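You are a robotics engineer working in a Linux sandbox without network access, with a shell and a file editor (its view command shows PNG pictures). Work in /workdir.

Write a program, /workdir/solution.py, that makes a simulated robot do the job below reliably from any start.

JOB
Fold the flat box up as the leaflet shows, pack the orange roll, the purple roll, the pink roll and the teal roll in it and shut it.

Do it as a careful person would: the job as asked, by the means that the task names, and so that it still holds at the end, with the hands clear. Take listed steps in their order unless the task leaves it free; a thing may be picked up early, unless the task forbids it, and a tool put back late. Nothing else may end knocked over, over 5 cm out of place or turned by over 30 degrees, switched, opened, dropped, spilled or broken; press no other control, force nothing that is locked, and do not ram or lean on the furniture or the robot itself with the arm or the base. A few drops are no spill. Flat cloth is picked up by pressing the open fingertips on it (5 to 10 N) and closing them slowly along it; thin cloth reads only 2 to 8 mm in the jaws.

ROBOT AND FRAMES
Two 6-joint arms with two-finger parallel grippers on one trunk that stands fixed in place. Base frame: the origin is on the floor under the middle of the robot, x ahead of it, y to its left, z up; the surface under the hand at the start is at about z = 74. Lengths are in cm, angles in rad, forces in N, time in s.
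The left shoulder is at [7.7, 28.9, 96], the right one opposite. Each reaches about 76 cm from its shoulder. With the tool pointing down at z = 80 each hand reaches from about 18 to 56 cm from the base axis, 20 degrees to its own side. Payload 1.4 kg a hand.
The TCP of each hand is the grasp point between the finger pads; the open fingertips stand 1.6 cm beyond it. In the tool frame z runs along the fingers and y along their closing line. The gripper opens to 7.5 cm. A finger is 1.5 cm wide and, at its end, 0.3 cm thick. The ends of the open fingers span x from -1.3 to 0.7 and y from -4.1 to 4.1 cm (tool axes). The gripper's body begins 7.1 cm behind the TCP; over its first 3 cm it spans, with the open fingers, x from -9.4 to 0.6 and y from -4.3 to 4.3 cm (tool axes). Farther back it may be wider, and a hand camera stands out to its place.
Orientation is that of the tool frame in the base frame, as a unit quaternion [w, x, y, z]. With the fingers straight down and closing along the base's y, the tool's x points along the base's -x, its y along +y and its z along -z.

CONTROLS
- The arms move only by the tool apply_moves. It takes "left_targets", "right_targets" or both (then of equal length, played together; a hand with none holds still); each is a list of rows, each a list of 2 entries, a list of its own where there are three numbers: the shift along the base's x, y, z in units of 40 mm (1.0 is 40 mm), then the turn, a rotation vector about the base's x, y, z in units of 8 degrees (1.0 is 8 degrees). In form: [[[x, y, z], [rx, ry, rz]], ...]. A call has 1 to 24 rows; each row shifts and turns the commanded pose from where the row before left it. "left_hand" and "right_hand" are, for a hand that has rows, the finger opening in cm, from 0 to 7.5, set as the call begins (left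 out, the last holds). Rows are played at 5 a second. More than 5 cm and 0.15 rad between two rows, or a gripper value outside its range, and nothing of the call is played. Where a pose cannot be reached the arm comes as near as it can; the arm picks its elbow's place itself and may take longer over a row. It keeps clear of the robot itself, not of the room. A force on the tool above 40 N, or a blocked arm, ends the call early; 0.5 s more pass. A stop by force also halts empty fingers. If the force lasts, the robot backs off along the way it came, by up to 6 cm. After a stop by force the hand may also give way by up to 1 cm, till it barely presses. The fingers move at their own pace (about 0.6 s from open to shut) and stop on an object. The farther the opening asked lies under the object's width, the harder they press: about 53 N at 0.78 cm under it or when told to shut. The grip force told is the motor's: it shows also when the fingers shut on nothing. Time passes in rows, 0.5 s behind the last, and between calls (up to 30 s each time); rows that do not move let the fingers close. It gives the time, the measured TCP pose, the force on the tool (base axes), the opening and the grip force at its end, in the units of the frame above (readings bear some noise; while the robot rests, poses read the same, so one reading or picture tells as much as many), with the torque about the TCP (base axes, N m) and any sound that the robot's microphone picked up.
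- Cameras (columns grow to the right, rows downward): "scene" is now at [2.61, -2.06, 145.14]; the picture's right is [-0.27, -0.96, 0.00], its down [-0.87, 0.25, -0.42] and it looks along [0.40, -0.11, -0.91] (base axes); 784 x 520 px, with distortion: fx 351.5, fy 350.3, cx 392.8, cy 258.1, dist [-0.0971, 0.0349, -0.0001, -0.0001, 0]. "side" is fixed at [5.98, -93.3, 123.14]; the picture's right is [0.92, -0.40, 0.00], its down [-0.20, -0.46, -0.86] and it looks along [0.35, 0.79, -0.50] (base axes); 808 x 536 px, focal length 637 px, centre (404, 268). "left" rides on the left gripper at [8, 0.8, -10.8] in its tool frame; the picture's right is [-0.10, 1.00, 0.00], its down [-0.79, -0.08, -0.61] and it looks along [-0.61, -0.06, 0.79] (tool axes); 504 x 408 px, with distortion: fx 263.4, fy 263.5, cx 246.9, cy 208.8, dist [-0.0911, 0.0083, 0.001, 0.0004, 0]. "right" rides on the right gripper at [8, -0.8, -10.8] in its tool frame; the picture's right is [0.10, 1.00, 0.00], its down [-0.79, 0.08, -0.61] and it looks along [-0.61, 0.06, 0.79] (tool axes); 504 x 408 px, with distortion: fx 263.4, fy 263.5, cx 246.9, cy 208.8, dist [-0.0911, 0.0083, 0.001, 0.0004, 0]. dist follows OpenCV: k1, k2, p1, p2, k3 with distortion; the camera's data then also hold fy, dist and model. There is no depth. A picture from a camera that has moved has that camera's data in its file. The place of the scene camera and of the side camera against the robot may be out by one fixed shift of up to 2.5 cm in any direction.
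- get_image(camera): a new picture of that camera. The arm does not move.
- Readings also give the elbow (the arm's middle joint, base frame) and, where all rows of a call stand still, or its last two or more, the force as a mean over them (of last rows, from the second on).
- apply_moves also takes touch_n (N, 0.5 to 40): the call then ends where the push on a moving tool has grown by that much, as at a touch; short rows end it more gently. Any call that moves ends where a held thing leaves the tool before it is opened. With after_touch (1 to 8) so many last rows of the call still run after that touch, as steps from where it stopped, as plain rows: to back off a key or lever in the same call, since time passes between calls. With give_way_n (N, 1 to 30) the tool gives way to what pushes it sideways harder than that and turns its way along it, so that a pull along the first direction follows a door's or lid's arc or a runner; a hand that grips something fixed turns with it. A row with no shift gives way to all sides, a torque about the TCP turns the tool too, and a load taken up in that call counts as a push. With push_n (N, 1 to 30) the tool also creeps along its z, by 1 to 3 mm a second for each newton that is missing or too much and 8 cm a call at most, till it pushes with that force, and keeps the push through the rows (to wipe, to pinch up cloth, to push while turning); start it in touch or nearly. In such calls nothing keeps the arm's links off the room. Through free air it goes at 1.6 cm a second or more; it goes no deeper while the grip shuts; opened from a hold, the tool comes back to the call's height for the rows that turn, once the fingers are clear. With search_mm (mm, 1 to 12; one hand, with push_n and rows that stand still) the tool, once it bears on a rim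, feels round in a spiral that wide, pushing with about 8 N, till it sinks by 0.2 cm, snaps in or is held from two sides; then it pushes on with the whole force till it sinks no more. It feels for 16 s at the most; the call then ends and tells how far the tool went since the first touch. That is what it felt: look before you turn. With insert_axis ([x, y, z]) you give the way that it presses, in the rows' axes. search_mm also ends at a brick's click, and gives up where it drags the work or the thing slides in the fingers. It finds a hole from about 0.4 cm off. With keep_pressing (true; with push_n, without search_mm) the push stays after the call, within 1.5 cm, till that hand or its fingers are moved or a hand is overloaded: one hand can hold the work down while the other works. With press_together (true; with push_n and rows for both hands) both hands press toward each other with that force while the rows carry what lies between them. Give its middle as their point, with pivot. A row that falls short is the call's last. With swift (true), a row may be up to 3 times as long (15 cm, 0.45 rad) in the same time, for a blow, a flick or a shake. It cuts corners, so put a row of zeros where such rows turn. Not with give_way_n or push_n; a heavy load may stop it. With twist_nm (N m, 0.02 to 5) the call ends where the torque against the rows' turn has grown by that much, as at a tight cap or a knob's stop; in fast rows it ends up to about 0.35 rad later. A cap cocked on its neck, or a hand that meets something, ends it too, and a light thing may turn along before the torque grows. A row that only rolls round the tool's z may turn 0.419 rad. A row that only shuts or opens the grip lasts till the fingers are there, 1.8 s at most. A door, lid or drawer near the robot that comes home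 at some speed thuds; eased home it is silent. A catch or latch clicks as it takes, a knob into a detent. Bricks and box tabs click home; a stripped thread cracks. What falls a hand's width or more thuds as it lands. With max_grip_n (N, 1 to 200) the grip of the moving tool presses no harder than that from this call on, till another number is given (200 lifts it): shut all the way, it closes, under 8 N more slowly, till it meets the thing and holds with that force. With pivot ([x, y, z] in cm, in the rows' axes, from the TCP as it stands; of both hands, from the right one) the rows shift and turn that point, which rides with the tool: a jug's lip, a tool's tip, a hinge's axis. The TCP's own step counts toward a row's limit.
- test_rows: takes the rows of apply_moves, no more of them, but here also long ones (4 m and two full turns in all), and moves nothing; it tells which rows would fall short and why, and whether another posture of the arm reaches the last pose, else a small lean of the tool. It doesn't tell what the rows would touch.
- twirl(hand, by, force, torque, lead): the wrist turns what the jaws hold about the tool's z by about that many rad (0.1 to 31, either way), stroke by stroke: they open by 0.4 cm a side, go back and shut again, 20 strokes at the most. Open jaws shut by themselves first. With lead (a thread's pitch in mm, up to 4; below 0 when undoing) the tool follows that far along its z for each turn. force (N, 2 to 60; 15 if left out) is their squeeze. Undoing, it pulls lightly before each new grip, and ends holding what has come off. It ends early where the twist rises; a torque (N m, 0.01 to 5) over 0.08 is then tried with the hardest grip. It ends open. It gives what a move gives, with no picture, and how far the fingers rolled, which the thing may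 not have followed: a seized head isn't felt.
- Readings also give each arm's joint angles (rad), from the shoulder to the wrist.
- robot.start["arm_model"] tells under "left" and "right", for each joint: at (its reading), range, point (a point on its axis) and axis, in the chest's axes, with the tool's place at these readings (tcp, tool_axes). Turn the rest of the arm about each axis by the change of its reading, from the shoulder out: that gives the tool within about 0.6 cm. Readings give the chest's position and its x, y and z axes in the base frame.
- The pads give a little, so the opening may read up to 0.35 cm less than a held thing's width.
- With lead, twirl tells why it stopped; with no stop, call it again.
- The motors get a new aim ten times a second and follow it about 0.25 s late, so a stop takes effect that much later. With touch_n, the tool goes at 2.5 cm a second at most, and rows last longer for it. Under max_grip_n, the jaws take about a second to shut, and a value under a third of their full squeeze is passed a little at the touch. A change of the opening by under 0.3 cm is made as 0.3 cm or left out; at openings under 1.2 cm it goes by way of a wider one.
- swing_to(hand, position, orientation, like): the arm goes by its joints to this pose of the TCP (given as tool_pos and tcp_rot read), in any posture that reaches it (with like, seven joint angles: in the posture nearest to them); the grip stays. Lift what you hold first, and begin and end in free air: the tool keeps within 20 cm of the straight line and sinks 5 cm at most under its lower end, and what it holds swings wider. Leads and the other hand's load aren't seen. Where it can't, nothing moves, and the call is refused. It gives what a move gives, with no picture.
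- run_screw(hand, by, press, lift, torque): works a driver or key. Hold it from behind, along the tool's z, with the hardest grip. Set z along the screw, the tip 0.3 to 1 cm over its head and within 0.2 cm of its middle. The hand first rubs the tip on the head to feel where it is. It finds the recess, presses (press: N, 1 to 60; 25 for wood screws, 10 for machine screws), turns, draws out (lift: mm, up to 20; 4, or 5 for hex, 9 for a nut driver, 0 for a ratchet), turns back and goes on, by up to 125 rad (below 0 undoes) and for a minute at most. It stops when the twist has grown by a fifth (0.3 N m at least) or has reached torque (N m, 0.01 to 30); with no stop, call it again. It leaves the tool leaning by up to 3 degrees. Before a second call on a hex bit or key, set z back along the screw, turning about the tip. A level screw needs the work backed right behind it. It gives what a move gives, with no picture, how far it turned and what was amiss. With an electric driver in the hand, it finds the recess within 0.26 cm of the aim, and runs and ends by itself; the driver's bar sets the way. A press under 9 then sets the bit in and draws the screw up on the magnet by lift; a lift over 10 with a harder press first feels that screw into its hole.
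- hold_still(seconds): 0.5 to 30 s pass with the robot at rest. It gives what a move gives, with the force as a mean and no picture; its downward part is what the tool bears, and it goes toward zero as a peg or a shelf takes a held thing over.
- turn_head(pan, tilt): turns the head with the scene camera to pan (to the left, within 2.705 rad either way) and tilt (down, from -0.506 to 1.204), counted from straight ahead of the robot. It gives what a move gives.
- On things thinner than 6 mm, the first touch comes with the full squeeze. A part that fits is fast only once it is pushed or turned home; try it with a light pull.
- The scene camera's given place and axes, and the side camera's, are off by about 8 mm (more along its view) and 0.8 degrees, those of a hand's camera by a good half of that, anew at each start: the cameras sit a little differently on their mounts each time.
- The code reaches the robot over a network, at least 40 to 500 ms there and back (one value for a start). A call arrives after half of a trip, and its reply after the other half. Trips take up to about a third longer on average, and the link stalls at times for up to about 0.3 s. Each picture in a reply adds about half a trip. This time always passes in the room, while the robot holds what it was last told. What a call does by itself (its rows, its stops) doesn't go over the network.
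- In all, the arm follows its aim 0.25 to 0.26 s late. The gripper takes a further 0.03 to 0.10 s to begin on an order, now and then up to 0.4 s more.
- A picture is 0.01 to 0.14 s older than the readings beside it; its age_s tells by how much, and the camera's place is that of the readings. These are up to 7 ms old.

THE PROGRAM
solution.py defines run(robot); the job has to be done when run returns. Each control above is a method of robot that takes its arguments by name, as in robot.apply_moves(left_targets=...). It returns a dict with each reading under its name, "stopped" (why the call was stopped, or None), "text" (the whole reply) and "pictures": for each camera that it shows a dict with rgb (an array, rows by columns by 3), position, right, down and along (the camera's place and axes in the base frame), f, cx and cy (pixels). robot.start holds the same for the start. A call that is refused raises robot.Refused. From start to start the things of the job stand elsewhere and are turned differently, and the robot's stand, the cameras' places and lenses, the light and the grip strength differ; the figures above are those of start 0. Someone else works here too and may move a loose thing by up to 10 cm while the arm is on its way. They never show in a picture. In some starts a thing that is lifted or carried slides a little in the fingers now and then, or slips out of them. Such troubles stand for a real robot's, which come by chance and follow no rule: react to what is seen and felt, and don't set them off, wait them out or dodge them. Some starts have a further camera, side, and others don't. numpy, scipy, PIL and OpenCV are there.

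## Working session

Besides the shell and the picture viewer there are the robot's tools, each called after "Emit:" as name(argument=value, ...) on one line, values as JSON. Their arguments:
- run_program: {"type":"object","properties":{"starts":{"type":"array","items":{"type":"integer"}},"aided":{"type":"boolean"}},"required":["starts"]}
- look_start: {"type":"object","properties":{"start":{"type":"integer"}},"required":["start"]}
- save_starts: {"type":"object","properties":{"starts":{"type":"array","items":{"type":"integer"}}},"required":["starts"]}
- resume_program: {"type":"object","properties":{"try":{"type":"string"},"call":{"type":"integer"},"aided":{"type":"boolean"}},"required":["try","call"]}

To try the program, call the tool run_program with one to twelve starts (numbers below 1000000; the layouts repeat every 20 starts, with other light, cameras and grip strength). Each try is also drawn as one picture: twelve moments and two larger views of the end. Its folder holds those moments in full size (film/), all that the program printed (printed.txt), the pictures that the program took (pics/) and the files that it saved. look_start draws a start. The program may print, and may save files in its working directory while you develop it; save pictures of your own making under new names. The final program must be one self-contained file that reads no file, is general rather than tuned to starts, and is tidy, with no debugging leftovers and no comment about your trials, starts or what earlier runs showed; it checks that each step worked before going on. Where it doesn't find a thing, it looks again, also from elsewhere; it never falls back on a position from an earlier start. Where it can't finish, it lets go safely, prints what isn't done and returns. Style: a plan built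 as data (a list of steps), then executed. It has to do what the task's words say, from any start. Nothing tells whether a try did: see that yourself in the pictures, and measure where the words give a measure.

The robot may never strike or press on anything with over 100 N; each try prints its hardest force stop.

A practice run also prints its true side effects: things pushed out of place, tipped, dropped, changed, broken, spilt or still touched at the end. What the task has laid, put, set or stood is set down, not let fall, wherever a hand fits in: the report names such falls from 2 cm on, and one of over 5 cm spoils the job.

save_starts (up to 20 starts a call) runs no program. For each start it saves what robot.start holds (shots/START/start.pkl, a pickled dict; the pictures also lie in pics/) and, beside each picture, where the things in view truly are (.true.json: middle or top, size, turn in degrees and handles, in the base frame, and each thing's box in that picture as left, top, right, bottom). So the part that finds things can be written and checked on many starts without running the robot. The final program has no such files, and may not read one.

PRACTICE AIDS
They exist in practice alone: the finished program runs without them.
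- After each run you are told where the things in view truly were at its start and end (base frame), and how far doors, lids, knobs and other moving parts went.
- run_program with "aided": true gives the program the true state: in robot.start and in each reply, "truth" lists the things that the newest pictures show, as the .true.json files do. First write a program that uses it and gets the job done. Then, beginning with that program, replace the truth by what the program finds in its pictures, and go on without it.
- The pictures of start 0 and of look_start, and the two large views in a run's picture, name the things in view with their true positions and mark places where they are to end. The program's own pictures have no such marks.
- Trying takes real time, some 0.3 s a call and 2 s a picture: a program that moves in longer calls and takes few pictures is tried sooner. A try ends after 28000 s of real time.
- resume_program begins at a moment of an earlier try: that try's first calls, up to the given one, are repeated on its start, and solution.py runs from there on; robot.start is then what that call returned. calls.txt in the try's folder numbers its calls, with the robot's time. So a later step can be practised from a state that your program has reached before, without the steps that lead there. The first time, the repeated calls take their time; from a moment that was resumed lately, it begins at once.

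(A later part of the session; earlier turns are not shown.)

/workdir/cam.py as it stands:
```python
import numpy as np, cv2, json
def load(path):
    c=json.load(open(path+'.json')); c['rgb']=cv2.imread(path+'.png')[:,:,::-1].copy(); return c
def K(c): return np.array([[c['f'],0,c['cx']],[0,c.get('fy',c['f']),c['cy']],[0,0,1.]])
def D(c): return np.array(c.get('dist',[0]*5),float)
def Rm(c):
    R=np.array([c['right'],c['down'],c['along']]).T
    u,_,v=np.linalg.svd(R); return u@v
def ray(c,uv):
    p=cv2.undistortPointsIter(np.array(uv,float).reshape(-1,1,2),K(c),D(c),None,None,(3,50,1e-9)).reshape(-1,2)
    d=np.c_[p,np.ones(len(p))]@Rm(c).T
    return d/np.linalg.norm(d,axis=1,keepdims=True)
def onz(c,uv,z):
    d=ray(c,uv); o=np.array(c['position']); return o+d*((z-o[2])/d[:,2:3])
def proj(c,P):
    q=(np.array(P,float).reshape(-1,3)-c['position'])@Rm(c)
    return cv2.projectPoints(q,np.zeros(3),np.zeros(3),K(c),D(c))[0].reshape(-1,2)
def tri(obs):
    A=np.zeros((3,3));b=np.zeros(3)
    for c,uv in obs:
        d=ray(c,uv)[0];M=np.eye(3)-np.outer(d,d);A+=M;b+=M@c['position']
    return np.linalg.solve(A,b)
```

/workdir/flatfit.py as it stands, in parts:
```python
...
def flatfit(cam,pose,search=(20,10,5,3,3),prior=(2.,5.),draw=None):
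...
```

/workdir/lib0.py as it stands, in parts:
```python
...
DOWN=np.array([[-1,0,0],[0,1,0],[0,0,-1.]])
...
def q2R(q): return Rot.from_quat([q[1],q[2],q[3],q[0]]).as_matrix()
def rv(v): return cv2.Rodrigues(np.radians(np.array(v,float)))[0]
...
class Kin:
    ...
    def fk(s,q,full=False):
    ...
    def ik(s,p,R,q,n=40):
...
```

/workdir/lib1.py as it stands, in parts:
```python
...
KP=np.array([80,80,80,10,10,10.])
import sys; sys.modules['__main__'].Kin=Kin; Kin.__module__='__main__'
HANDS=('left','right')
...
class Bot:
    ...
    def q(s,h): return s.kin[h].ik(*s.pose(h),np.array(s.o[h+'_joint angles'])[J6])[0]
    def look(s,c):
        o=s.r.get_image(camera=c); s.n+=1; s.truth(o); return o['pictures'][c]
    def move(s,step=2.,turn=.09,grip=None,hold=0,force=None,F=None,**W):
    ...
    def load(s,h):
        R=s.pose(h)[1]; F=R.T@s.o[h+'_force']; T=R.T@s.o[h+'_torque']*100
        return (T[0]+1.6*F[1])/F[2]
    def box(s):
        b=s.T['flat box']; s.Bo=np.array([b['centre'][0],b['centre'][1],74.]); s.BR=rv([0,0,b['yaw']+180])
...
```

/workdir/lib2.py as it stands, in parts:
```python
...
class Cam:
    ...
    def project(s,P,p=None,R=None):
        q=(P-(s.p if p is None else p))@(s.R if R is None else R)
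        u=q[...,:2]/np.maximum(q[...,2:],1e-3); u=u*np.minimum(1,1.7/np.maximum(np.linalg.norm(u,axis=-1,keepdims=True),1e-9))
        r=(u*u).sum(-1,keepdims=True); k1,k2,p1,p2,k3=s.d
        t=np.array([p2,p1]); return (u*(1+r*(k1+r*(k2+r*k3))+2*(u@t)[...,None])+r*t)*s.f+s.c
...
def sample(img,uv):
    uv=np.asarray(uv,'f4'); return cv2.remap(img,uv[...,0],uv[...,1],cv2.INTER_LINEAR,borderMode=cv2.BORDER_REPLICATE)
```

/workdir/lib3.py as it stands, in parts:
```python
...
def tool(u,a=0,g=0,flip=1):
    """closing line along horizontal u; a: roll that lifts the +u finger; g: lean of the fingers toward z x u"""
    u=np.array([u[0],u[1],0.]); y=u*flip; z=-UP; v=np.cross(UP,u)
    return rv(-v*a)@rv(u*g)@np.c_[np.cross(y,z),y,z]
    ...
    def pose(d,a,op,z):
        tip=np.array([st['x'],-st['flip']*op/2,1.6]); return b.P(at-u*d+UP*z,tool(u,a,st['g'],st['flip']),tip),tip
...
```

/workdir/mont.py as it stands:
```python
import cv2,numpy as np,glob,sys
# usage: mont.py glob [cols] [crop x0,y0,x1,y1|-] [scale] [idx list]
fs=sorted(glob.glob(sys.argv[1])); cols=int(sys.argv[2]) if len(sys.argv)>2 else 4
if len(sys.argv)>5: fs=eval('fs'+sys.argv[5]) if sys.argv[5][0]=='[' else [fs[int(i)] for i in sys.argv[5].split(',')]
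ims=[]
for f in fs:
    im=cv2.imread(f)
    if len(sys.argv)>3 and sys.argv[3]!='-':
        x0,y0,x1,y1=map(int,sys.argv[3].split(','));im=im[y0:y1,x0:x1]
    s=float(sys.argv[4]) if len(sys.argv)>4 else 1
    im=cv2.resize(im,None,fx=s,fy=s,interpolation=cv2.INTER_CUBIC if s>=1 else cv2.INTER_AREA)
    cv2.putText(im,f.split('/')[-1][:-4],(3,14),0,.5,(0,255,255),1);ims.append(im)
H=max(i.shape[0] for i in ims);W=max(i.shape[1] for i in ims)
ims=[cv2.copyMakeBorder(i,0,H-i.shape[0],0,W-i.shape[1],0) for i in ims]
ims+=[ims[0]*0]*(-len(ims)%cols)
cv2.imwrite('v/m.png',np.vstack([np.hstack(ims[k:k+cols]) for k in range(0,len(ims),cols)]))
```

```bash
cd /workdir; cat > lib4.py <<'E'
# Outline of one open finger as its camera sees it: x, distance beyond the pad, z (tool axes).
FINGER_BACK=np.array([(.55,.0,1.6),(.55,.2,1.6),(.55,.6,-1.1),(.55,1.95,-4.9)])
FINGER_PAD=np.array([(.3,0,1.7),(-.7,0,1.6),(-1.4,0,.95),(-4.2,0,-2.5)])
def finger_points(opening):
    P,T=[],[]
    for sgn in (-1,1):
        for line,d in ((FINGER_BACK,1),(FINGER_PAD,-1)):
            line=(line+[0,opening/2,0])*[1,sgn,1]
            for a,b in zip(line,line[1:]):
                k=int(np.clip(np.linalg.norm(b-a)*6,2,14))
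                for s in (np.arange(k)+.5)/k: P.append(a+(b-a)*s); T.append((b-a)*d*sgn/np.linalg.norm(b-a))
    return np.array(P),np.array(T)
def fit_mount(cam,p,R,opening,draw=None):
    """The hand camera's shift on its mount (tool axes), from the outline of the fingers."""
    P,T=finger_points(opening); P=P@R.T+p; T=T@R.T
    g=np.log(cv2.GaussianBlur(cam.rgb.max(2).astype('f4'),(0,0),.8)+12)
    pj=lambda x,P:cam.project(P,(cam.p+x@R.T)[...,None,:])
    t=pj(np.zeros(3),P+T*.05)-pj(np.zeros(3),P); n=np.c_[t[:,1],-t[:,0]]/np.linalg.norm(t,axis=1,keepdims=True)
    def score(X,w):
        uv=pj(X,P); return np.clip(sample(g,uv+n*w)-sample(g,uv-n*w),-.3,.5).mean(1)
    x=np.zeros(3)
    for step,k,w in ((.15,10,3),(.05,4,1.5),(.02,3,1)):
        X=x+np.stack(np.meshgrid(*[np.arange(-k,k+1)*step]*3),-1).reshape(-1,3); s=score(X,w); x=X[s.argmax()]
    uv=pj(x,P); s_=np.arange(-3,3.1,.25); L=cv2.GaussianBlur(cam.rgb.max(2).astype('f4'),(0,0),.6)
    v=sample(L,uv[:,None]+n[:,None]*s_[:,None]); w=np.maximum(np.diff(v),0)**2; off=(w*(s_[1:]-.125)).sum(1)/(w.sum(1)+1e-6)
    o=least_squares(lambda x:((pj(x,P)-uv)*n).sum(1)-off,x,loss='cauchy',f_scale=.7)
    return o.x,score(o.x[None],2.5)[0],o.fun
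E
cat > t1.py <<'E'
from lib0 import *
from scipy.optimize import least_squares
exec(open('lib2.py').read()); exec(open('lib4.py').read())
np.set_printoptions(precision=2,suppress=True,linewidth=170)
A={};Rs=[];ims=[]
for i in range(20):
    st=pickle.load(open(f'shots/{i}/start.pkl','rb'))
    for h in ('left','right'):
        c=Cam(st['pictures'][h]); p=np.array(st[h+'_tool_pos']); R=q2R(st[h+'_tcp_rot']); op=st[h+'_opening']
        x,s,r=fit_mount(c,p,R,op); A.setdefault(h,[]).append(np.r_[x,s,np.abs(r).mean()]); Rs.append(r)
        im=cv2.resize(c.rgb[:,:,::-1],None,fx=2,fy=2)
        for u in c.project(finger_points(op)[0]@R.T+p,c.p+R@x): cv2.circle(im,tuple(int(v) for v in u*2+1),1,(0,255,0),-1)
        if i<4: ims.append(im[260:620,150:850])
for h in A: print(h,np.mean(A[h],0),np.std(A[h],0),np.min(A[h],0),np.max(A[h],0))
print(np.median(Rs,0).round(1))
cv2.imwrite('v/m.png',np.vstack([np.hstack(ims[k:k+2]) for k in range(0,6,2)]))
E
python3 t1.py
```

```text
left [-0.23 -0.01  0.21  0.44  0.79] [0.39 0.24 0.49 0.02 0.08] [-1.15 -0.35 -0.46  0.4   0.6 ] [0.47 0.59 1.4  0.48 1.02]
right [-0.2  -0.01  0.04  0.46  0.76] [0.33 0.27 0.45 0.01 0.06] [-0.89 -0.44 -1.05  0.41  0.65] [0.48 0.53 0.71 0.47 0.92]
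[ 2.4  2.3  1.3  1.1  1.   0.9  0.8  0.8  0.7  0.6  0.5  0.5  0.3  0.3  0.2  0.   0.3  0.2 -0.1 -0.3 -0.6 -0.8 -1.1 -1.3 -1.5 -1.8 -1.9 -2.  -2.1 -2.1  0.1 -0.  -0.2
 -0.2 -0.3 -0.2 -0.3 -0.3 -0.1 -0.1 -0.  -0.  -0.1 -0.2 -0.   0.2  0.3  0.5  0.7  0.9  1.   1.3  1.5  1.7  1.9  2.5  2.4  1.5  1.   0.9  0.8  0.8  0.7  0.6  0.5  0.5
  0.4  0.3  0.2  0.1 -0.   0.3  0.3  0.  -0.2 -0.6 -0.8 -1.  -1.3 -1.5 -1.6 -1.8 -1.9 -1.9 -2.   0.2  0.1 -0.1 -0.2 -0.3 -0.2 -0.3 -0.2 -0.1 -0.1  0.  -0.  -0.1 -0.2
 -0.1  0.1  0.3  0.4  0.6  0.8  1.   1.2  1.4  1.6  1.6]
```

View /workdir/v/m.png

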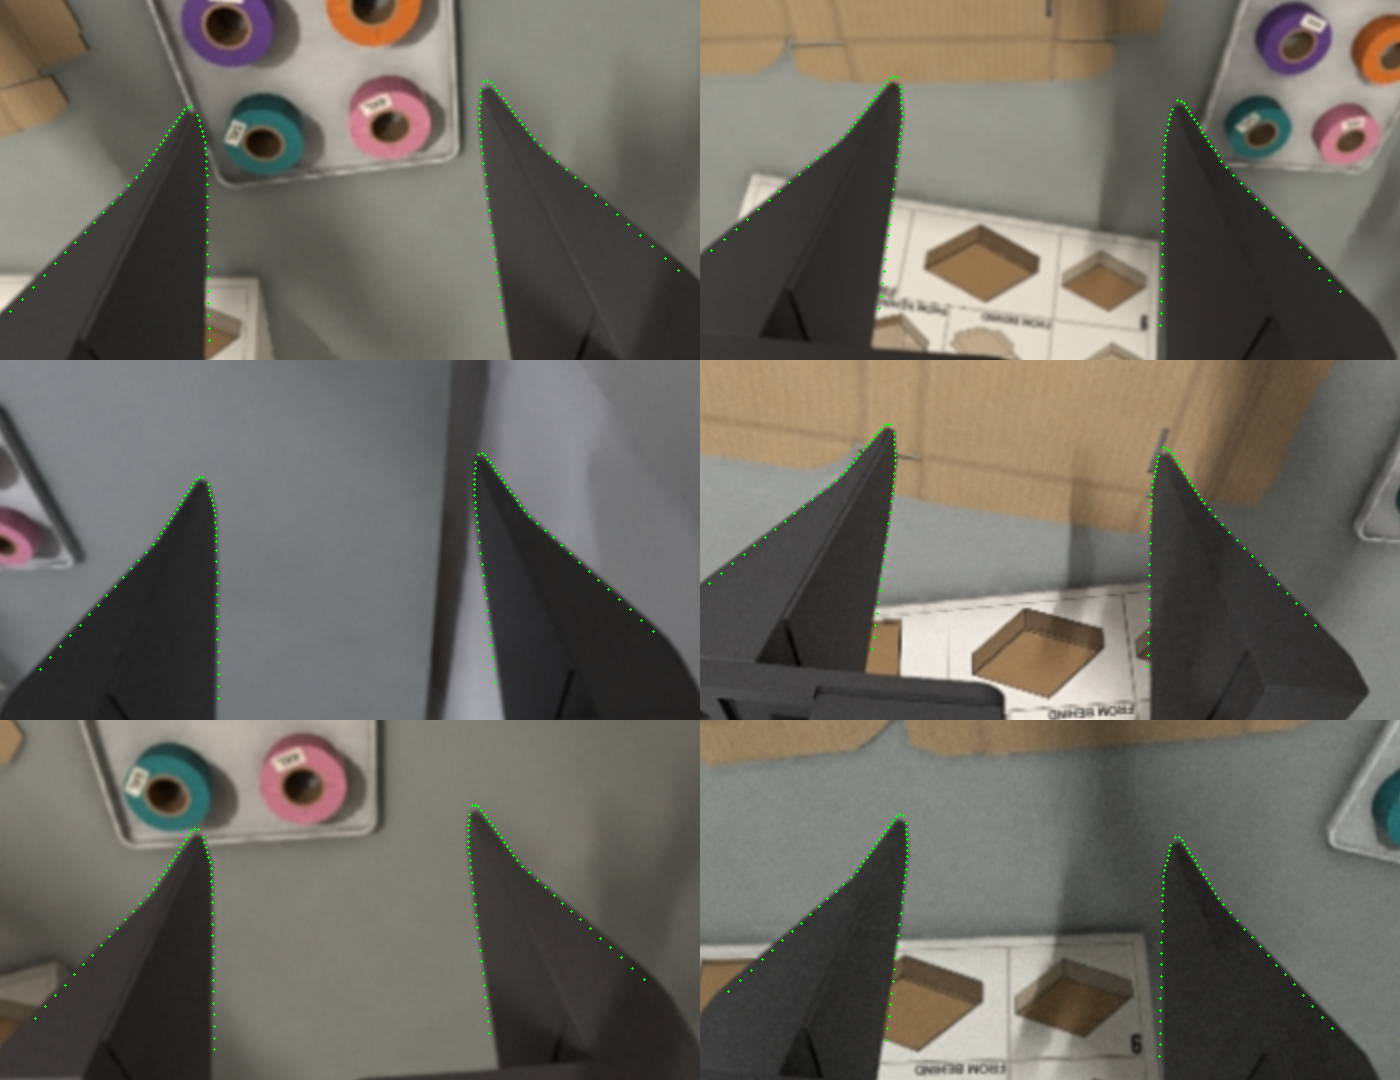

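```bash
cd /workdir; cat > t3.py <<'E'
from lib0 import *
from scipy.optimize import least_squares
exec(open('lib2.py').read()); exec(open('lib4.py').read())
np.set_printoptions(precision=2,suppress=True,linewidth=170)
D=[]
for i in range(20):
    st=pickle.load(open(f'shots/{i}/start.pkl','rb'))
    for h in ('left','right'): D.append((Cam(st['pictures'][h]),np.array(st[h+'_tool_pos']),q2R(st[h+'_tcp_rot']),st[h+'_opening']))
FINGER_BACK=np.array([(.55,.05,1.5),(.55,.22,1.5),(.55,.62,-1.1),(.55,2.1,-4.9)])
FINGER_PAD=np.array([(.3,.05,1.7),(-.7,.05,1.6),(-1.4,.05,.95),(-4.2,.05,-2.2)])
for it in range(4):
    O=[]
    for c,p,R,op in D:
        x,s,r=fit_mount(c,p,R,op); P,T=finger_points(op); P=P@R.T+p;T=T@R.T
        uv=c.project(P,c.p+R@x); t=c.project(P+T*.05,c.p+R@x)-uv; n=np.c_[t[:,1],-t[:,0]]/np.linalg.norm(t,axis=1,keepdims=True)
        O.append((x,uv-n*r[:,None],n,np.abs(r).mean()))
    X=np.array([o[0] for o in O]); print(X.mean(0),X.std(0),np.mean([o[3] for o in O]))
    m=X.mean(0); B0,P0=FINGER_BACK.copy(),FINGER_PAD.copy()
    idx=[];
    def pts(B,Pd,op):
        P=[]
        for sgn in (-1,1):
            for line,l0 in ((B,B0),(Pd,P0)):
                line=(line+[0,op/2,0])*[1,sgn,1]
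                for j in range(3):
                    k=int(np.clip(np.linalg.norm(l0[j+1]-l0[j])*6,2,14))
                    P+=[line[j]+(line[j+1]-line[j])*s for s in (np.arange(k)+.5)/k]
        return np.array(P)
    def mk(v):
        B=B0.copy();Pd=P0.copy(); B[:2,2]+=v[0]; B[1:,1]+=v[1:4]; B[0,1]+=v[4]; Pd[:,1]+=v[4]; Pd[:,2]+=v[5:9]; return B,Pd
    def f(v):
        B,Pd=mk(v); return np.r_[np.concatenate([((c.project(pts(B,Pd,op)@R.T+p,c.p+R@(o[0]-m))-o[1])*o[2]).sum(1) for (c,p,R,op),o in zip(D,O)]),v*10]
    FINGER_BACK,FINGER_PAD=mk(least_squares(f,np.zeros(9),loss='cauchy').x)
print(FINGER_BACK,FINGER_PAD)
E
python3 t3.py
```

```text
[-0.14 -0.01 -0.02] [0.36 0.26 0.48] 0.5979542499539943
[-0.01 -0.01  0.02] [0.37 0.26 0.48] 0.3058210224064062
[ 0.   -0.01 -0.01] [0.37 0.26 0.49] 0.28657937841303305
[ 0.   -0.01 -0.  ] [0.37 0.26 0.49] 0.28659041578444383
[[ 0.55  0.07  1.56]
 [ 0.55  0.28  1.56]
 [ 0.55  0.75 -1.1 ]
 [ 0.55  2.34 -4.9 ]] [[ 0.3   0.07  1.8 ]
 [-0.7   0.07  1.73]
 [-1.4   0.07  1.07]
 [-4.2   0.07 -3.07]]
```

```bash
cd /workdir; cat > lib4.py <<'E'
# Outline of one finger as its camera sees it: x, distance beyond the pad, z (tool axes).
FINGER_BACK=np.array([(.55,.07,1.56),(.55,.28,1.56),(.55,.75,-1.1),(.55,2.34,-4.9)])
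FINGER_PAD=np.array([(.3,.07,1.8),(-.7,.07,1.73),(-1.4,.07,1.07),(-4.2,.07,-3.07)])
def finger_points(opening):
    P,T=[],[]
    for sgn in (-1,1):
        for line,d in ((FINGER_BACK,1),(FINGER_PAD,-1)):
            line=(line+[0,opening/2,0])*[1,sgn,1]
            for a,b in zip(line,line[1:]):
                k=int(np.clip(np.linalg.norm(b-a)*6,2,14))
                for s in (np.arange(k)+.5)/k: P.append(a+(b-a)*s); T.append((b-a)*d*sgn/np.linalg.norm(b-a))
    return np.array(P),np.array(T)
def fit_mount(cam,p,R,opening):
    """The hand camera's shift on its mount (tool axes), from the outline of the fingers."""
    P,T=finger_points(opening); P=P@R.T+p; T=T@R.T
    g=np.log(cv2.GaussianBlur(cam.rgb.max(2).astype('f4'),(0,0),.8)+12)
    pj=lambda x,P:cam.project(P,(cam.p+x@R.T)[...,None,:])
    t=pj(np.zeros(3),P+T*.05)-pj(np.zeros(3),P); n=np.c_[t[:,1],-t[:,0]]/np.linalg.norm(t,axis=1,keepdims=True)
    def score(X,w):
        uv=pj(X,P); return np.clip(sample(g,uv+n*w)-sample(g,uv-n*w),-.3,.5).mean(1)
    x=np.zeros(3)
    for step,k,w in ((.17,10,3),(.05,4,1.5),(.02,3,1)):
        X=x+np.stack(np.meshgrid(*[np.arange(-k,k+1)*step]*3),-1).reshape(-1,3); s=score(X,w); x=X[s.argmax()]
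    uv=pj(x,P); s_=np.arange(-3,3.1,.25); L=cv2.GaussianBlur(cam.rgb.max(2).astype('f4'),(0,0),.6)
    v=sample(L,uv[:,None]+n[:,None]*s_[:,None]); w=np.maximum(np.diff(v),0)**2; off=(w*(s_[1:]-.125)).sum(1)/(w.sum(1)+1e-6)
    o=least_squares(lambda x:((pj(x,P)-uv)*n).sum(1)-off,x,loss='cauchy',f_scale=.7)
    return o.x,score(o.x[None],2.5)[0],o.fun
E
cat > e12.py <<'E'
def run(robot):
    b=Bot(robot); b.move(left=((30,30,100),DOWN)); b.box(); rng=np.random.default_rng(1); D=[]
    for h in ('right','left'):
        for i in range(22 if h=='right' else 14):
            while True:
                R=rv([rng.uniform(-30,30),rng.uniform(-30,15),0])@rv([0,0,rng.uniform(-130,130)])@DOWN
                z=rng.uniform(6,12); X=R[:,0]*[1,1,0]
                p=b.Bo+[rng.uniform(-8,2),rng.uniform(-12,6) if h=='right' else rng.uniform(-3,8),z]+X*3
                k=b.kin[h]; q=b.q(h); q[5]=0; q,e=k.ik(p,R,q,100)
                if e<.02 and (q-k.rng[:,0]).min()>.1 and (k.rng[:,1]-q).min()>.1 and min((p+R@[12,0,-12])[0],(p+R@[-9,0,-8])[0])>20 and (p+R@[12,0,-12])[2]>80 and (p+R@[-9,0,-6])[2]>78: break
            q0=k.ik(*b.goal[h],b.q(h))[0]
            b.move(**{h:[k.fk(q0+(q-q0)*t) for t in np.linspace(0,1,5)[1:]]},step=3,turn=.12,hold=3)
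            pic=b.look(h); D.append((h,pic,b.pose(h),b.q(h),b.ff[h].copy(),b.o[h+'_opening']))
        k=b.kin[h]; q0=b.q(h); q=k.ik(np.array((25,-45,100) if h=='right' else (30,30,100),float),DOWN,q0*[1,1,1,1,0,0],100)[0]
        b.move(**{h:[k.fk(q0+(q-q0)*t) for t in np.linspace(0,1,5)[1:]]},step=3,turn=.12)
    pickle.dump((D,b.T,b.kin),open('cal.pkl','wb'))
E
cat lib0.py lib2.py lib1.py lib3.py e12.py > solution.py
```

```text
(no output)
```

Emit:
run_program(starts=[18,9], aided=true)

```text
start 18: the program ran to its end; ended at 157 s after 79 calls; force stops 0; side effects: none; picture: runs/023_start18/film.png
truly, at the start (base frame, cm): flat box middle [39.5, -10.4, 74.1], turned 173.0 degrees; orange roll middle [35.6, 22.7, 75.5], turned -141.0 degrees; flat box inside top [39.4, -10.5, 74.3], turned 173.0 degrees; purple roll middle [35.4, 14.1, 75.5], turned -106.0 degrees; pink roll middle [44.2, 22.6, 75.5], turned -71.0 degrees; teal roll middle [44.0, 14.0, 75.5], turned -36.0 degrees; flat box right side middle [29.4, -9.2, 74.1], turned to 0.0 degrees (shut 90.0, open 0.0); flat box right front ear middle [30.7, 1.5, 74.1], turned to 0.0 degrees (shut 90.0, open 0.0); label roll tray middle [39.8, 18.4, 74.6], turned -91.0 degrees; flat box right back ear middle [28.2, -19.7, 74.1], turned to 0.0 degrees (shut 90.0, open 0.0); flat box front wall middle [40.7, 0.2, 74.1], turned to -0.0 degrees (shut 90.0, open 0.0); flat box wall top middle [40.9, 2.5, 74.1], turned to 0.0 degrees (shut 90.0, open 0.0); flat box back wall middle [38.2, -20.9, 74.1], turned to -0.0 degrees (shut 90.0, open 0.0); flat box inner wall middle [41.2, 4.7, 74.1], turned to 0.0 degrees (shut 90.0, open 0.0); flat box right lid wing middle [27.9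, -30.2, 74.1], turned to 0.0 degrees (shut 90.0, open 0.0); flat box left side middle [49.5, -11.5, 74.1], turned to 0.0 degrees (shut 90.0, open 0.0)
truly, at the end (base frame, cm): flat box middle [39.5, -10.4, 74.1], turned 173.0 degrees; orange roll middle [35.6, 22.7, 75.5], turned -141.0 degrees; flat box inside top [39.4, -10.5, 74.3], turned 173.0 degrees; purple roll middle [35.4, 14.1, 75.5], turned -106.0 degrees; pink roll middle [44.2, 22.6, 75.5], turned -71.0 degrees; teal roll middle [44.0, 14.0, 75.5], turned -36.0 degrees; flat box lid flap middle [36.0, -40.6, 74.1], turned to 0.0 degrees (shut 90.0, open 0.0); label roll tray middle [39.8, 18.4, 74.6], turned -91.0 degrees; flat box right lid wing middle [27.9, -30.2, 74.1], turned to 0.0 degrees (shut 90.0, open 0.0); flat box lid middle [37.1, -31.0, 74.1], turned to 0.0 degrees (shut 90.0, open 0.0); flat box left lid wing middle [46.2, -32.3, 74.1], turned to 0.0 degrees (shut 90.0, open 0.0); flat box right back ear middle [28.2, -19.7, 74.1], turned to 0.0 degrees (shut 90.0, open 0.0); flat box inner wall middle [41.2, 4.7, 74.1], turned to 0.0 degrees (shut 90.0, open 0.0); flat box right front ear middle [30.7, 1.5, 74.1], turned to 0.0 degrees (shut 90.0, open 0.0); flat box back wall middle [38.2, -20.9, 74.1], turned to -0.0 degrees (shut 90.0, open 0.0); flat box wall top middle [40.9, 2.5, 74.1], turned to 0.0 degrees (shut 90.0, open 0.0)
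truly, parts that move: flat box right side turns from 90 (shut) to 0 (open) degrees: 0 at the start, 0 to 0 on the way, 0 at the end; flat box right front ear turns from 90 (shut) to 0 (open) degrees: 0 at the start, 0 to 0 on the way, 0 at the end; flat box right back ear turns from 90 (shut) to 0 (open) degrees: 0 at the start, 0 to 0 on the way, 0 at the end; flat box front wall turns from 90 (shut) to 0 (open) degrees: -0 at the start, -0 to -0 on the way, -0 at the end; flat box wall top turns from 90 (shut) to 0 (open) degrees: 0 at the start, 0 to 0 on the way, 0 at the end; flat box back wall turns from 90 (shut) to 0 (open) degrees: -0 at the start, -0 to -0 on the way, -0 at the end; flat box inner wall turns from 90 (shut) to 0 (open) degrees: 0 at the start, 0 to 0 on the way, 0 at the end; flat box right lid wing turns from 90 (shut) to 0 (open) degrees: 0 at the start, 0 to 0 on the way, 0 at the end

start 9: the program ran to its end; ended at 168 s after 77 calls; force stops 0; side effects: none; picture: runs/023_start9/film.png
truly, at the start (base frame, cm): flat box middle [43.9, -13.4, 74.1], turned -170.0 degrees; orange roll middle [41.6, 24.7, 75.5], turned -147.0 degrees; flat box inside top [43.9, -13.5, 74.3], turned -170.0 degrees; purple roll middle [40.5, 16.2, 75.5], turned -112.0 degrees; pink roll middle [50.1, 23.7, 75.5], turned -77.0 degrees; teal roll middle [49.1, 15.1, 75.5], turned -42.0 degrees; flat box right front ear middle [32.1, -4.5, 74.1], turned to 0.0 degrees (shut 90.0, open 0.0); flat box right side middle [33.9, -15.1, 74.1], turned to 0.0 degrees (shut 90.0, open 0.0); flat box front wall middle [42.1, -2.9, 74.1], turned to -0.0 degrees (shut 90.0, open 0.0); flat box wall top middle [41.7, -0.6, 74.1], turned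 to 0.0 degrees (shut 90.0, open 0.0); flat box inner wall middle [41.3, 1.6, 74.1], turned to 0.0 degrees (shut 90.0, open 0.0); label roll tray middle [45.3, 19.9, 74.6], turned -97.0 degrees; flat box right back ear middle [35.7, -25.5, 74.1], turned to 0.0 degrees (shut 90.0, open 0.0); flat box left front ear middle [52.0, -1.1, 74.1], turned to 0.0 degrees (shut 90.0, open 0.0); flat box back wall middle [45.7, -23.8, 74.1], turned to -0.0 degrees (shut 90.0, open 0.0); flat box left side middle [53.9, -11.7, 74.1], turned to 0.0 degrees (shut 90.0, open 0.0)
truly, at the end (base frame, cm): flat box middle [43.9, -13.4, 74.1], turned -170.0 degrees; orange roll middle [41.6, 24.7, 75.5], turned -147.0 degrees; flat box inside top [43.9, -13.5, 74.3], turned -170.0 degrees; purple roll middle [40.5, 16.2, 75.5], turned -112.0 degrees; pink roll middle [50.1, 23.7, 75.5], turned -77.0 degrees; teal roll middle [49.1, 15.1, 75.5], turned -42.0 degrees; flat box right lid wing middle [38.4, -35.6, 74.1], turned to 0.0 degrees (shut 90.0, open 0.0); label roll tray middle [45.3, 19.9, 74.6], turned -97.0 degrees; flat box right back ear middle [35.7, -25.5, 74.1], turned to 0.0 degrees (shut 90.0, open 0.0); flat box lid flap middle [49.0, -43.3, 74.1], turned to 0.0 degrees (shut 90.0, open 0.0); flat box lid middle [47.4, -33.8, 74.1], turned to 0.0 degrees (shut 90.0, open 0.0); flat box back wall middle [45.7, -23.8, 74.1], turned to -0.0 degrees (shut 90.0, open 0.0); flat box inner wall middle [41.3, 1.6, 74.1], turned to 0.0 degrees (shut 90.0, open 0.0); door lever middle [13.9, 67.2, 102.1], turned to -0.0 degrees (shut 0.0, open 40.0); flat box right side middle [33.9, -15.1, 74.1], turned to 0.0 degrees (shut 90.0, open 0.0); flat box wall top middle [41.7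, -0.6, 74.1], turned to 0.0 degrees (shut 90.0, open 0.0)
truly, parts that move: flat box right front ear turns from 90 (shut) to 0 (open) degrees: 0 at the start, 0 to 0 on the way, 0 at the end; flat box right side turns from 90 (shut) to 0 (open) degrees: 0 at the start, 0 to 0 on the way, 0 at the end; flat box front wall turns from 90 (shut) to 0 (open) degrees: -0 at the start, -0 to -0 on the way, -0 at the end; flat box wall top turns from 90 (shut) to 0 (open) degrees: 0 at the start, 0 to 0 on the way, 0 at the end; flat box inner wall turns from 90 (shut) to 0 (open) degrees: 0 at the start, 0 to 0 on the way, 0 at the end; flat box right back ear turns from 90 (shut) to 0 (open) degrees: 0 at the start, 0 to 0 on the way, 0 at the end; flat box left front ear turns from 90 (shut) to 0 (open) degrees: 0 at the start, 0 to 0 on the way, 0 at the end; flat box back wall turns from 90 (shut) to 0 (open) degrees: -0 at the start, -0 to -0 on the way, -0 at the end
```

```bash
cd /workdir; cat > e13.py <<'E'
RESUME="022"
def run(robot):
    b=Bot(robot); b.box(); D=[]; h='right'
    for p,R in (((-8,-2,7),tool((-1,0),0,0,1)),((-8,-2,7),tool((-1,0),0,0,-1)),((-8,10,7),tool((-1,0),0,0,1)),((-8,10,7),tool((0,1),0,0,1)),((-8,-10,7),tool((0,1),0,0,1)),((-8,-10,7),tool((1,0),0,0,1))):
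        p,R=b.P(p,R); k=b.kin[h]; q=b.q(h); q[5]=0; q,e=k.ik(p,R,q,100); q0=k.ik(*b.goal[h],b.q(h))[0]
        b.move(**{h:[k.fk(q0+(q-q0)*t) for t in np.linspace(0,1,5)[1:]]},step=3,turn=.12,hold=3)
        pic=b.look(h); D.append((h,pic,b.pose(h),b.q(h),b.ff[h].copy(),b.o[h+'_opening'],dict(b.T)))
    pickle.dump(D,open('cal.pkl','wb'))
E
cat lib0.py lib2.py lib1.py lib3.py e13.py > solution.py; grep -n "" runs/022*/calls.txt | sed -n 90,100p
```

```text
90:90 170.9 s apply_moves
91:91 172.3 s apply_moves
92:92 174.1 s apply_moves
93:93 176.1 s apply_moves
94:94 176.2 s get_image
95:95 181.8 s apply_moves
96:96 184.6 s apply_moves
97:97 185.8 s apply_moves
98:98 187.6 s apply_moves
99:99 189.2 s apply_moves
100:100 193.2 s apply_moves
```

Emit:
resume_program(try="022_start18", call=94, aided=true)

```text
start 18: the program ran to its end; ended at 206 s after 14 calls; force stops 2, the hardest at 40 N; side effects: none; picture: runs/024_start18/film.png
truly, at the start (base frame, cm): flat box middle [39.5, -10.4, 74.1], turned 173.0 degrees; orange roll middle [35.6, 22.7, 75.5], turned -141.0 degrees; flat box inside top [39.4, -10.5, 74.3], turned 173.0 degrees; purple roll middle [35.4, 14.1, 75.5], turned -106.0 degrees; pink roll middle [44.2, 22.6, 75.5], turned -71.0 degrees; teal roll middle [44.0, 14.0, 75.5], turned -36.0 degrees; flat box right side middle [29.4, -9.2, 74.1], turned to 0.0 degrees (shut 90.0, open 0.0); flat box right front ear middle [30.7, 1.5, 74.1], turned to 0.0 degrees (shut 90.0, open 0.0); label roll tray middle [39.8, 18.4, 74.6], turned -91.0 degrees; flat box right back ear middle [28.2, -19.7, 74.1], turned to 0.0 degrees (shut 90.0, open 0.0); flat box front wall middle [40.7, 0.2, 74.1], turned to -0.0 degrees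 (shut 90.0, open 0.0); flat box wall top middle [40.9, 2.5, 74.1], turned to 0.0 degrees (shut 90.0, open 0.0); flat box back wall middle [38.2, -20.9, 74.1], turned to -0.0 degrees (shut 90.0, open 0.0); flat box inner wall middle [41.2, 4.7, 74.1], turned to 0.0 degrees (shut 90.0, open 0.0); flat box right lid wing middle [27.9, -30.2, 74.1], turned to 0.0 degrees (shut 90.0, open 0.0); flat box left side middle [49.5, -11.5, 74.1], turned to 0.0 degrees (shut 90.0, open 0.0)
truly, at the end (base frame, cm): flat box middle [43.9, -10.9, 74.2], turned 171.0 degrees; orange roll middle [35.6, 22.7, 75.5], turned -141.0 degrees; flat box inside top [43.9, -11.1, 74.3], turned 171.0 degrees; purple roll middle [35.4, 14.1, 75.5], turned -106.0 degrees; pink roll middle [44.2, 22.6, 75.5], turned -71.0 degrees; teal roll middle [44.0, 14.0, 75.5], turned -36.0 degrees; flat box right back ear middle [33.8, -19.9, 76.0], turned to -0.7 degrees (shut 90.0, open 0.0); flat box back wall middle [42.2, -21.4, 74.2], turned to -0.0 degrees (shut 90.0, open 0.0); flat box right side middle [35.5, -9.5, 76.1], turned to 78.1 degrees (shut 90.0, open 0.0); flat box right lid wing middle [31.5, -30.1, 74.2], turned to 0.0 degrees (shut 90.0, open 0.0); flat box lid middle [40.6, -31.4, 74.1], turned to 0.0 degrees (shut 90.0, open 0.0); flat box left back ear middle [52.2, -22.9, 74.2], turned to 0.0 degrees (shut 90.0, open 0.0); flat box left lid wing middle [49.6, -33.1, 74.1], turned to 0.0 degrees (shut 90.0, open 0.0); flat box left side middle [53.9, -12.5, 74.2], turned to 0.1 degrees (shut 90.0, open 0.0); flat box right front ear middle [37.2, 1.1, 76.0], turned to -0.7 degrees (shut 90.0, open 0.0); flat box lid flap middle [39.0, -40.9, 74.2], turned to 0.0 degrees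 (shut 90.0, open 0.0)
truly, parts that move: flat box right side turns from 90 (shut) to 0 (open) degrees: 0 at the start, 0 to 136 on the way, 78.1 at the end; flat box right front ear turns from 90 (shut) to 0 (open) degrees: 0 at the start, -3.5 to 0 on the way, -0.7 at the end; flat box right back ear turns from 90 (shut) to 0 (open) degrees: 0 at the start, -3.5 to 0 on the way, -0.7 at the end; flat box front wall turns from 90 (shut) to 0 (open) degrees: -0 at the start, -0 to 1 on the way, 0.3 at the end; flat box wall top turns from 90 (shut) to 0 (open) degrees: 0 at the start, 0 to 0 on the way, -0 at the end; flat box back wall turns from 90 (shut) to 0 (open) degrees: -0 at the start, -0 to 0.1 on the way, -0 at the end; flat box inner wall turns from 90 (shut) to 0 (open) degrees: 0 at the start, 0 to 0 on the way, -0 at the end; flat box right lid wing turns from 90 (shut) to 0 (open) degrees: 0 at the start, 0 to 0.1 on the way, 0 at the end
```

```bash
cd /workdir; python3 mont.py 'runs/024*/pics/*_right.png' 3 - 1 '[-6:]'
```

```text
(no output)
```

View /workdir/v/m.png

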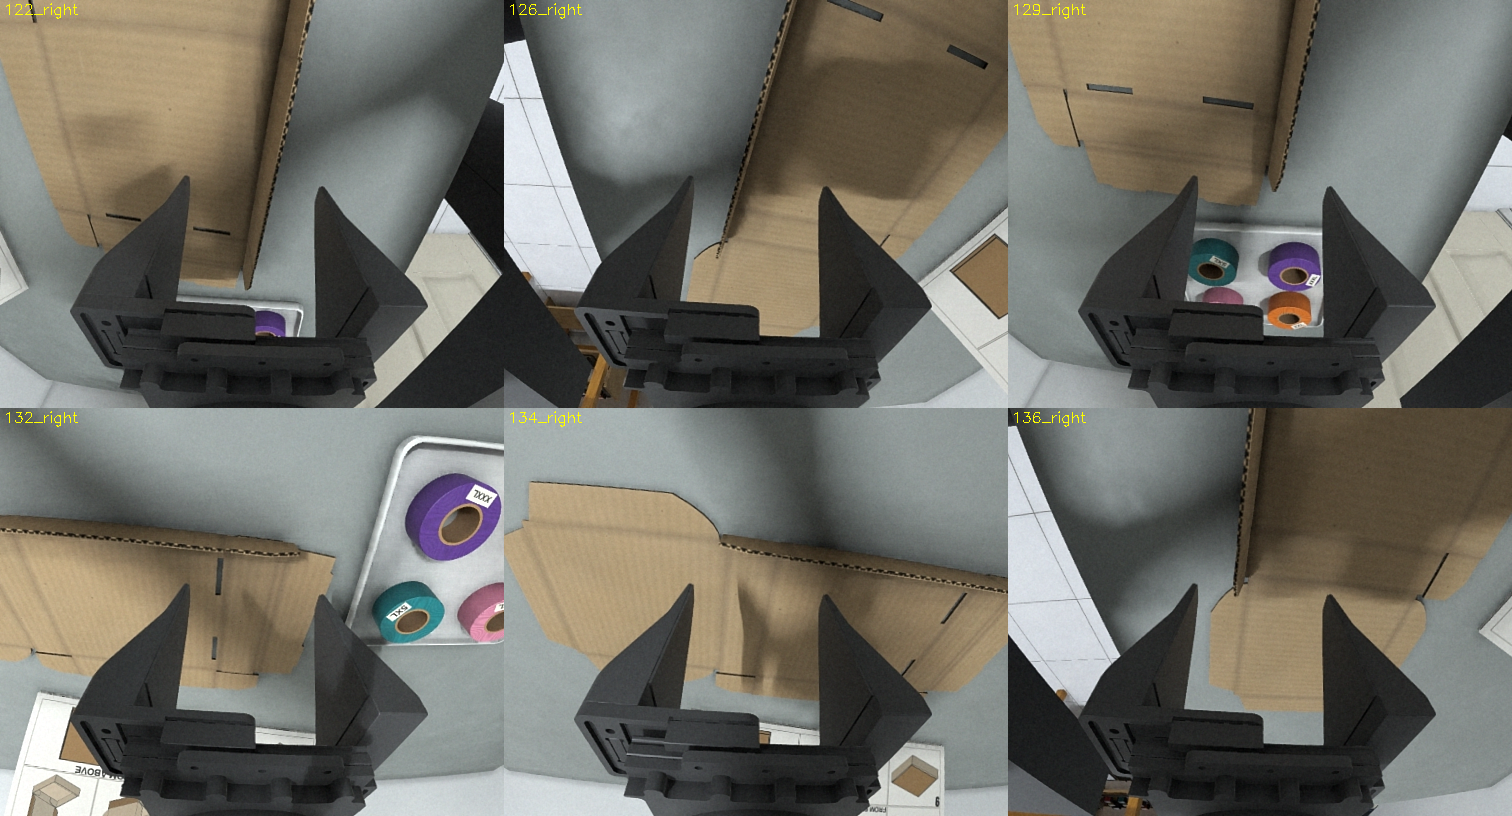

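```bash
cd /workdir; cat > t4.py <<'E'
from flatfit import *
import sys,glob; exec(open('lib4.py').read())
np.set_printoptions(precision=2,suppress=True,linewidth=170)
for run in ('023_start18','023_start9'):
  D,T,kin=pickle.load(open(f'runs/{run}/cal.pkl','rb'))
  pose=(*T['flat box']['centre'][:2],T['flat box']['yaw']+180)
  for H in ('right','left'):
    d=[x for x in D if x[0]==H]; M=np.array([fit_mount(Cam(pic),*P,op)[0] for h,pic,P,q,ff,op in d]); m=np.median(M,0); print(run,H,'mount',m,M.std(0))
    E=[]
    for i,(h,pic,(p,R),q,ff,op) in enumerate(d):
        c=Cam(pic); c.p=c.p+R@m
        x,ok,res,cov,sc=flatfit(c,pose,search=(30,20,10,5,3,3),draw=f'v/k_{run}_{H}_{i:02d}.png')
        dp=x[:3]+(rv(x[3:])-np.eye(3))@(p-c.p)
        good=ok.sum()>60 and np.median(np.abs(res))<.4
        if run[-1]=='8': print(i,dp,x[3:],ok.sum(),np.median(np.abs(res)).round(2),np.sqrt(np.diag(cov))[[2,3,4]],q)
        if good: E.append((q,ff,np.r_[dp,np.radians(x[3:])]))
    pickle.dump((E,kin[H]),open(f'v/E_{run}_{H}.pkl','wb'))
E
python3 t4.py
```

```text
023_start18 right mount [ 0.34 -0.48 -0.54] [0.03 0.05 0.03]
0 [-0.15  0.53  0.39] [ 0.34 -4.04 -0.33] 140 0.21 [0.08 0.15 0.17] [0.37 0.4  2.15 0.29 1.33 0.18]
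1 [ 0.09  0.74 -0.  ] [ 1.4  -3.82 -0.11] 146 0.13 [0.12 0.15 0.21] [0.52 0.45 1.91 0.96 1.68 1.42]
2 [-0.47  0.64 -0.22] [ 1.77 -3.57 -0.32] 130 0.16 [0.19 0.2  0.48] [ 0.89  0.71  1.62  0.85  2.01 -0.24]
3 [-0.38  0.82  0.34] [ 1.43 -3.28  0.11] 155 0.15 [0.12 0.23 0.26] [0.77 0.36 1.98 0.48 1.85 0.16]
4 [-0.18  0.78 -0.33] [ 2.17 -3.24  0.05] 234 0.13 [0.06 0.07 0.1 ] [0.77 0.89 1.32 1.21 1.99 1.01]
5 [-0.38  0.66  0.54] [ 1.29 -3.42 -0.14] 137 0.11 [0.07 0.22 0.31] [ 0.69  0.32  2.12  0.4   1.69 -0.87]
6 [-0.28  0.86 -0.72] [ 1.97 -3.77 -0.18] 113 0.13 [0.14 0.27 0.38] [ 0.77  0.79  1.38  1.32  1.75 -0.04]
7 [-0.07  0.64  0.5 ] [ 1.81 -1.56 -0.28] 115 0.31 [0.1  0.46 1.08] [ 0.7   0.45  1.98  0.55  2.11 -0.96]
8 [-0.47  0.82  0.45] [ 0.82 -3.81 -0.26] 116 0.09 [0.13 0.12 0.3 ] [ 0.58  0.28  2.18  0.36  2.04 -0.16]
9 [-0.28  0.8  -0.23] [ 1.7  -4.01 -0.31] 135 0.16 [0.11 0.2  0.38] [ 0.7   0.48  1.82  1.03  1.81 -0.66]
10 [-0.23  0.42  0.49] [ 0.82 -3.55 -0.04] 123 0.18 [0.13 0.21 0.3 ] [0.53 0.45 2.08 0.24 1.32 0.18]
11 [-0.06  0.41 -0.08] [-0.15 -4.36 -0.07] 164 0.18 [0.06 0.1  0.26] [ 0.18  0.59  1.76  0.9   1.2  -0.57]
12 [-0.23  0.42  1.05] [ 0.51 -3.35 -0.46] 160 0.17 [0.08 0.09 0.26] [ 0.4   0.06  2.64 -0.13  1.45 -1.04]
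13 [-0.09  0.55 -0.21] [ 1.74 -4.01 -0.  ] 178 0.12 [0.09 0.1  0.19] [0.58 0.62 1.58 1.16 1.93 1.16]
14 [0.03 0.35 0.41] [-0.19 -3.52  0.08] 167 0.18 [0.05 0.09 0.3 ] [ 0.2   0.31  2.13  0.6   1.2  -1.19]
15 [-0.25  0.22  1.02] [ 0.87 -3.62 -0.54] 154 0.24 [0.07 0.23 0.13] [ 0.48  0.32  2.56 -0.28  1.28  1.66]
16 [-0.27  0.61  0.69] [ 0.67 -3.78 -0.29] 127 0.12 [0.07 0.1  0.17] [0.42 0.19 2.36 0.13 1.55 0.98]
17 [-0.26  0.65 -0.22] [ 0.59 -5.14 -0.23] 134 0.32 [0.19 0.14 0.75] [ 0.4   0.51  1.84  0.88  1.43 -0.63]
18 [-0.2   0.68  0.26] [ 1.83 -3.17 -0.05] 206 0.11 [0.07 0.1  0.11] [0.79 0.42 2.   0.75 2.11 1.78]
19 [-0.13  0.43  0.26] [ 0.8  -3.66 -0.06] 126 0.12 [0.07 0.24 0.28] [ 0.48  0.46  1.82  0.7   1.09 -0.8 ]
20 [0.   0.56 0.1 ] [ 0.56 -4.01  0.22] 155 0.1 [0.1  0.14 0.25] [0.27 0.42 1.89 0.94 1.54 1.2 ]
21 [-0.17  0.28  0.74] [ 0.62 -3.64 -0.48] 184 0.15 [0.13 0.27 0.21] [0.46 0.13 2.42 0.18 1.24 1.47]
023_start18 left mount [-0.11 -0.27  0.41] [0.04 0.02 0.03]
0 [ 0.66  0.98 -0.28] [4.56 0.65 2.48] 228 0.1 [0.11 0.1  0.25] [ 0.83  0.45  1.82  0.5   1.51 -0.38]
1 [ 0.94  0.73 -0.18] [ 3.75 -0.49  1.11] 137 0.17 [0.22 0.21 0.44] [0.84 0.93 1.13 1.2  1.65 0.95]
2 [ 1.57  0.14 -0.57] [ 7.63  4.17 -1.01] 94 0.21 [0.05 0.31 0.56] [0.74 1.02 1.05 1.04 1.17 1.92]
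3 [ 0.57  1.11 -0.36] [ 4.57 -0.58  1.79] 131 0.12 [0.1  0.13 0.43] [ 0.88  1.04  0.91  1.03  1.59 -1.31]
4 [ 0.82  1.14 -0.25] [ 5.17 -0.77  1.24] 177 0.14 [0.03 0.1  0.25] [ 0.89  0.89  1.17  1.04  1.42 -1.25]
5 [ 0.56  0.34 -0.89] [3.69 1.71 2.18] 117 0.08 [0.31 0.53 0.68] [0.8  0.61 1.79 0.23 1.55 1.1 ]
6 [ 0.45  0.38 -0.69] [4.71 1.43 0.84] 237 0.08 [0.06 0.1  0.13] [0.69 0.83 1.31 0.89 1.08 0.89]
7 [ 0.65  1.18 -0.62] [4.68 0.   2.3 ] 181 0.06 [0.07 0.11 0.28] [ 0.96  0.71  1.44  0.63  1.47 -0.64]
8 [ 0.43  0.78 -0.68] [3.94 1.32 2.34] 226 0.09 [0.1  0.08 0.25] [ 0.83  0.38  2.1   0.06  1.54 -0.55]
9 [ 0.76  1.23 -0.53] [ 4.07 -0.05  2.65] 182 0.06 [0.06 0.09 0.21] [ 0.98  0.59  1.69  0.39  1.55 -0.86]
10 [1.06 1.27 0.03] [ 4.85 -0.97  1.44] 140 0.09 [0.22 0.21 0.7 ] [ 1.02  1.01  0.93  1.14  1.52 -0.53]
11 [ 0.42  0.7  -0.81] [4.44 0.51 1.89] 197 0.08 [0.07 0.1  0.13] [0.94 0.7  1.44 0.58 1.53 0.22]
12 [0.65 0.51 0.26] [ 4.35 -1.31  0.72] 177 0.14 [0.1  0.13 0.46] [ 0.86  0.98  0.92  1.31  1.69 -1.26]
13 [1.13 0.91 0.36] [ 4.47 -0.55  0.76] 128 0.24 [0.1  0.26 0.41] [ 0.95  0.94  1.25  1.13  1.66 -0.56]
023_start9 right mount [-0.67 -0.03  0.01] [0.03 0.03 0.02]
023_start9 left mount [ 0.34  0.01 -0.49] [0.02 0.01 0.02]
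```

```bash
cd /workdir; cat > t5.py <<'E'
from lib0 import *
import sys; sys.modules['__main__'].Kin=Kin
np.set_printoptions(precision=2,suppress=True,linewidth=170)
def grav(k,q):
    p,R,J,P=k.fk(q,True); A=J[3:].T; tau=np.zeros(6)
    for m,c,n in ((1.5,(P[1]+P[2])/2,2),(1.0,(P[2]+P[3])/2,3),(.45,P[3]*.5+P[4]*.5,4),(.4,P[5],5),(.75,p+R@[-1,0,-10],6)):
        for i in range(n): tau[i]+=A[i]@np.cross((c-P[i])/100,[0,0,-9.81*m])
    return tau
for run in ('023_start18','023_start9'):
  for H in ('right','left'):
    E,k=pickle.load(open(f'v/E_{run}_{H}.pkl','rb'))
    W=np.array([1,1,1,15,15,15.])
    for mode in (0,1,2):
        A=[];y=[]
        for q,ff,e in E:
            J=k.fk(q,True)[2]*W[:,None]; g=grav(k,q); cols=[J*.02]
            if mode>=1: cols.append((J*g)[:,1:5]*np.array([.004,.004,.02,.02]))
            if mode>=2: cols.append(J*np.sign(ff)*.005)
            A.append(np.hstack(cols));y.append(e*W)
        A=np.vstack(A);y=np.concatenate(y); w=np.ones(len(y))
        for _ in range(8):
            x=np.linalg.solve((A.T*w)@A+.02*np.eye(A.shape[1]),(A.T*w)@y); r=(y-A@x).reshape(-1,6); w=np.repeat(1/(1+(r**2).sum(1)/.25),6)
        print(run,H,mode,len(E),'off deg',np.degrees(x[:6]*.02),'flex',x[6:10]*[4,4,20,20] if mode else '',np.degrees(x[10:]*.005),'res',np.median(np.abs(r),0)/W*[1,1,1,57,57,57])
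print(grav(k,E[0][0]))
E
python3 t5.py
```

```text
023_start18 right 0 22 off deg [ 1.25 -2.57  3.27 -4.27  0.83  1.16] flex  [] res [0.16 0.13 0.12 0.46 0.39 0.33]
023_start18 right 1 22 off deg [ 1.29 -4.39  2.48 -4.15  0.91  1.22] flex [ 3.92  2.97  5.77 16.78] [] res [0.13 0.12 0.09 0.47 0.36 0.31]
023_start18 right 2 22 off deg [ 1.29 -4.05  2.23 -4.15  0.9   1.22] flex [ 3.1   4.11  4.04 16.72] [-0.05  0.09 -0.06 -0.13 -0.17  0.01] res [0.12 0.09 0.09 0.48 0.34 0.26]
023_start18 left 0 14 off deg [-0.32  2.03 -2.84  3.67  3.04  0.88] flex  [] res [0.28 0.22 0.14 0.5  0.47 0.23]
023_start18 left 1 14 off deg [-0.29  2.17 -2.32  3.79  3.02  0.91] flex [  0.29  -4.06  27.38 -27.51] [] res [0.13 0.21 0.12 0.39 0.24 0.21]
023_start18 left 2 14 off deg [-0.24  2.24 -2.49  3.92  3.07  0.89] flex [  0.24  -4.01  26.1  -18.34] [-0.24 -0.03  0.08  0.02 -0.19 -0.  ] res [0.1  0.12 0.1  0.42 0.29 0.07]
023_start9 right 0 22 off deg [ 0.81 -0.61  0.68 -0.97  1.42 -0.96] flex  [] res [0.06 0.12 0.07 0.27 0.2  0.17]
023_start9 right 1 22 off deg [ 0.81 -1.09 -0.04 -0.85  1.45 -0.98] flex [ 0.91  2.43  9.84 14.11] [] res [0.06 0.1  0.06 0.19 0.3  0.17]
023_start9 right 2 22 off deg [ 0.82 -1.17  0.18 -0.88  1.46 -0.98] flex [ 1.06  1.58  8.47 14.36] [-0.11 -0.07 -0.06 -0.11 -0.05 -0.03] res [0.04 0.1  0.04 0.19 0.33 0.15]
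023_start9 left 0 14 off deg [ 1.01 -2.23  3.83 -4.6  -0.54  2.55] flex  [] res [0.1  0.19 0.13 0.63 0.72 0.39]
023_start9 left 1 14 off deg [ 1.03 -3.37  1.95 -4.67 -0.45  2.53] flex [  1.19   8.35 -17.66 -12.03] [] res [0.09 0.13 0.06 0.49 0.48 0.35]
023_start9 left 2 14 off deg [ 1.03 -3.4   1.88 -4.66 -0.46  2.55] flex [  1.2    8.67 -19.19  -6.8 ] [-0.1   0.01  0.07  0.01 -0.09 -0.12] res [0.07 0.13 0.04 0.38 0.51 0.29]
[ 0.   10.53  5.37  0.47 -0.05  0.02]
```

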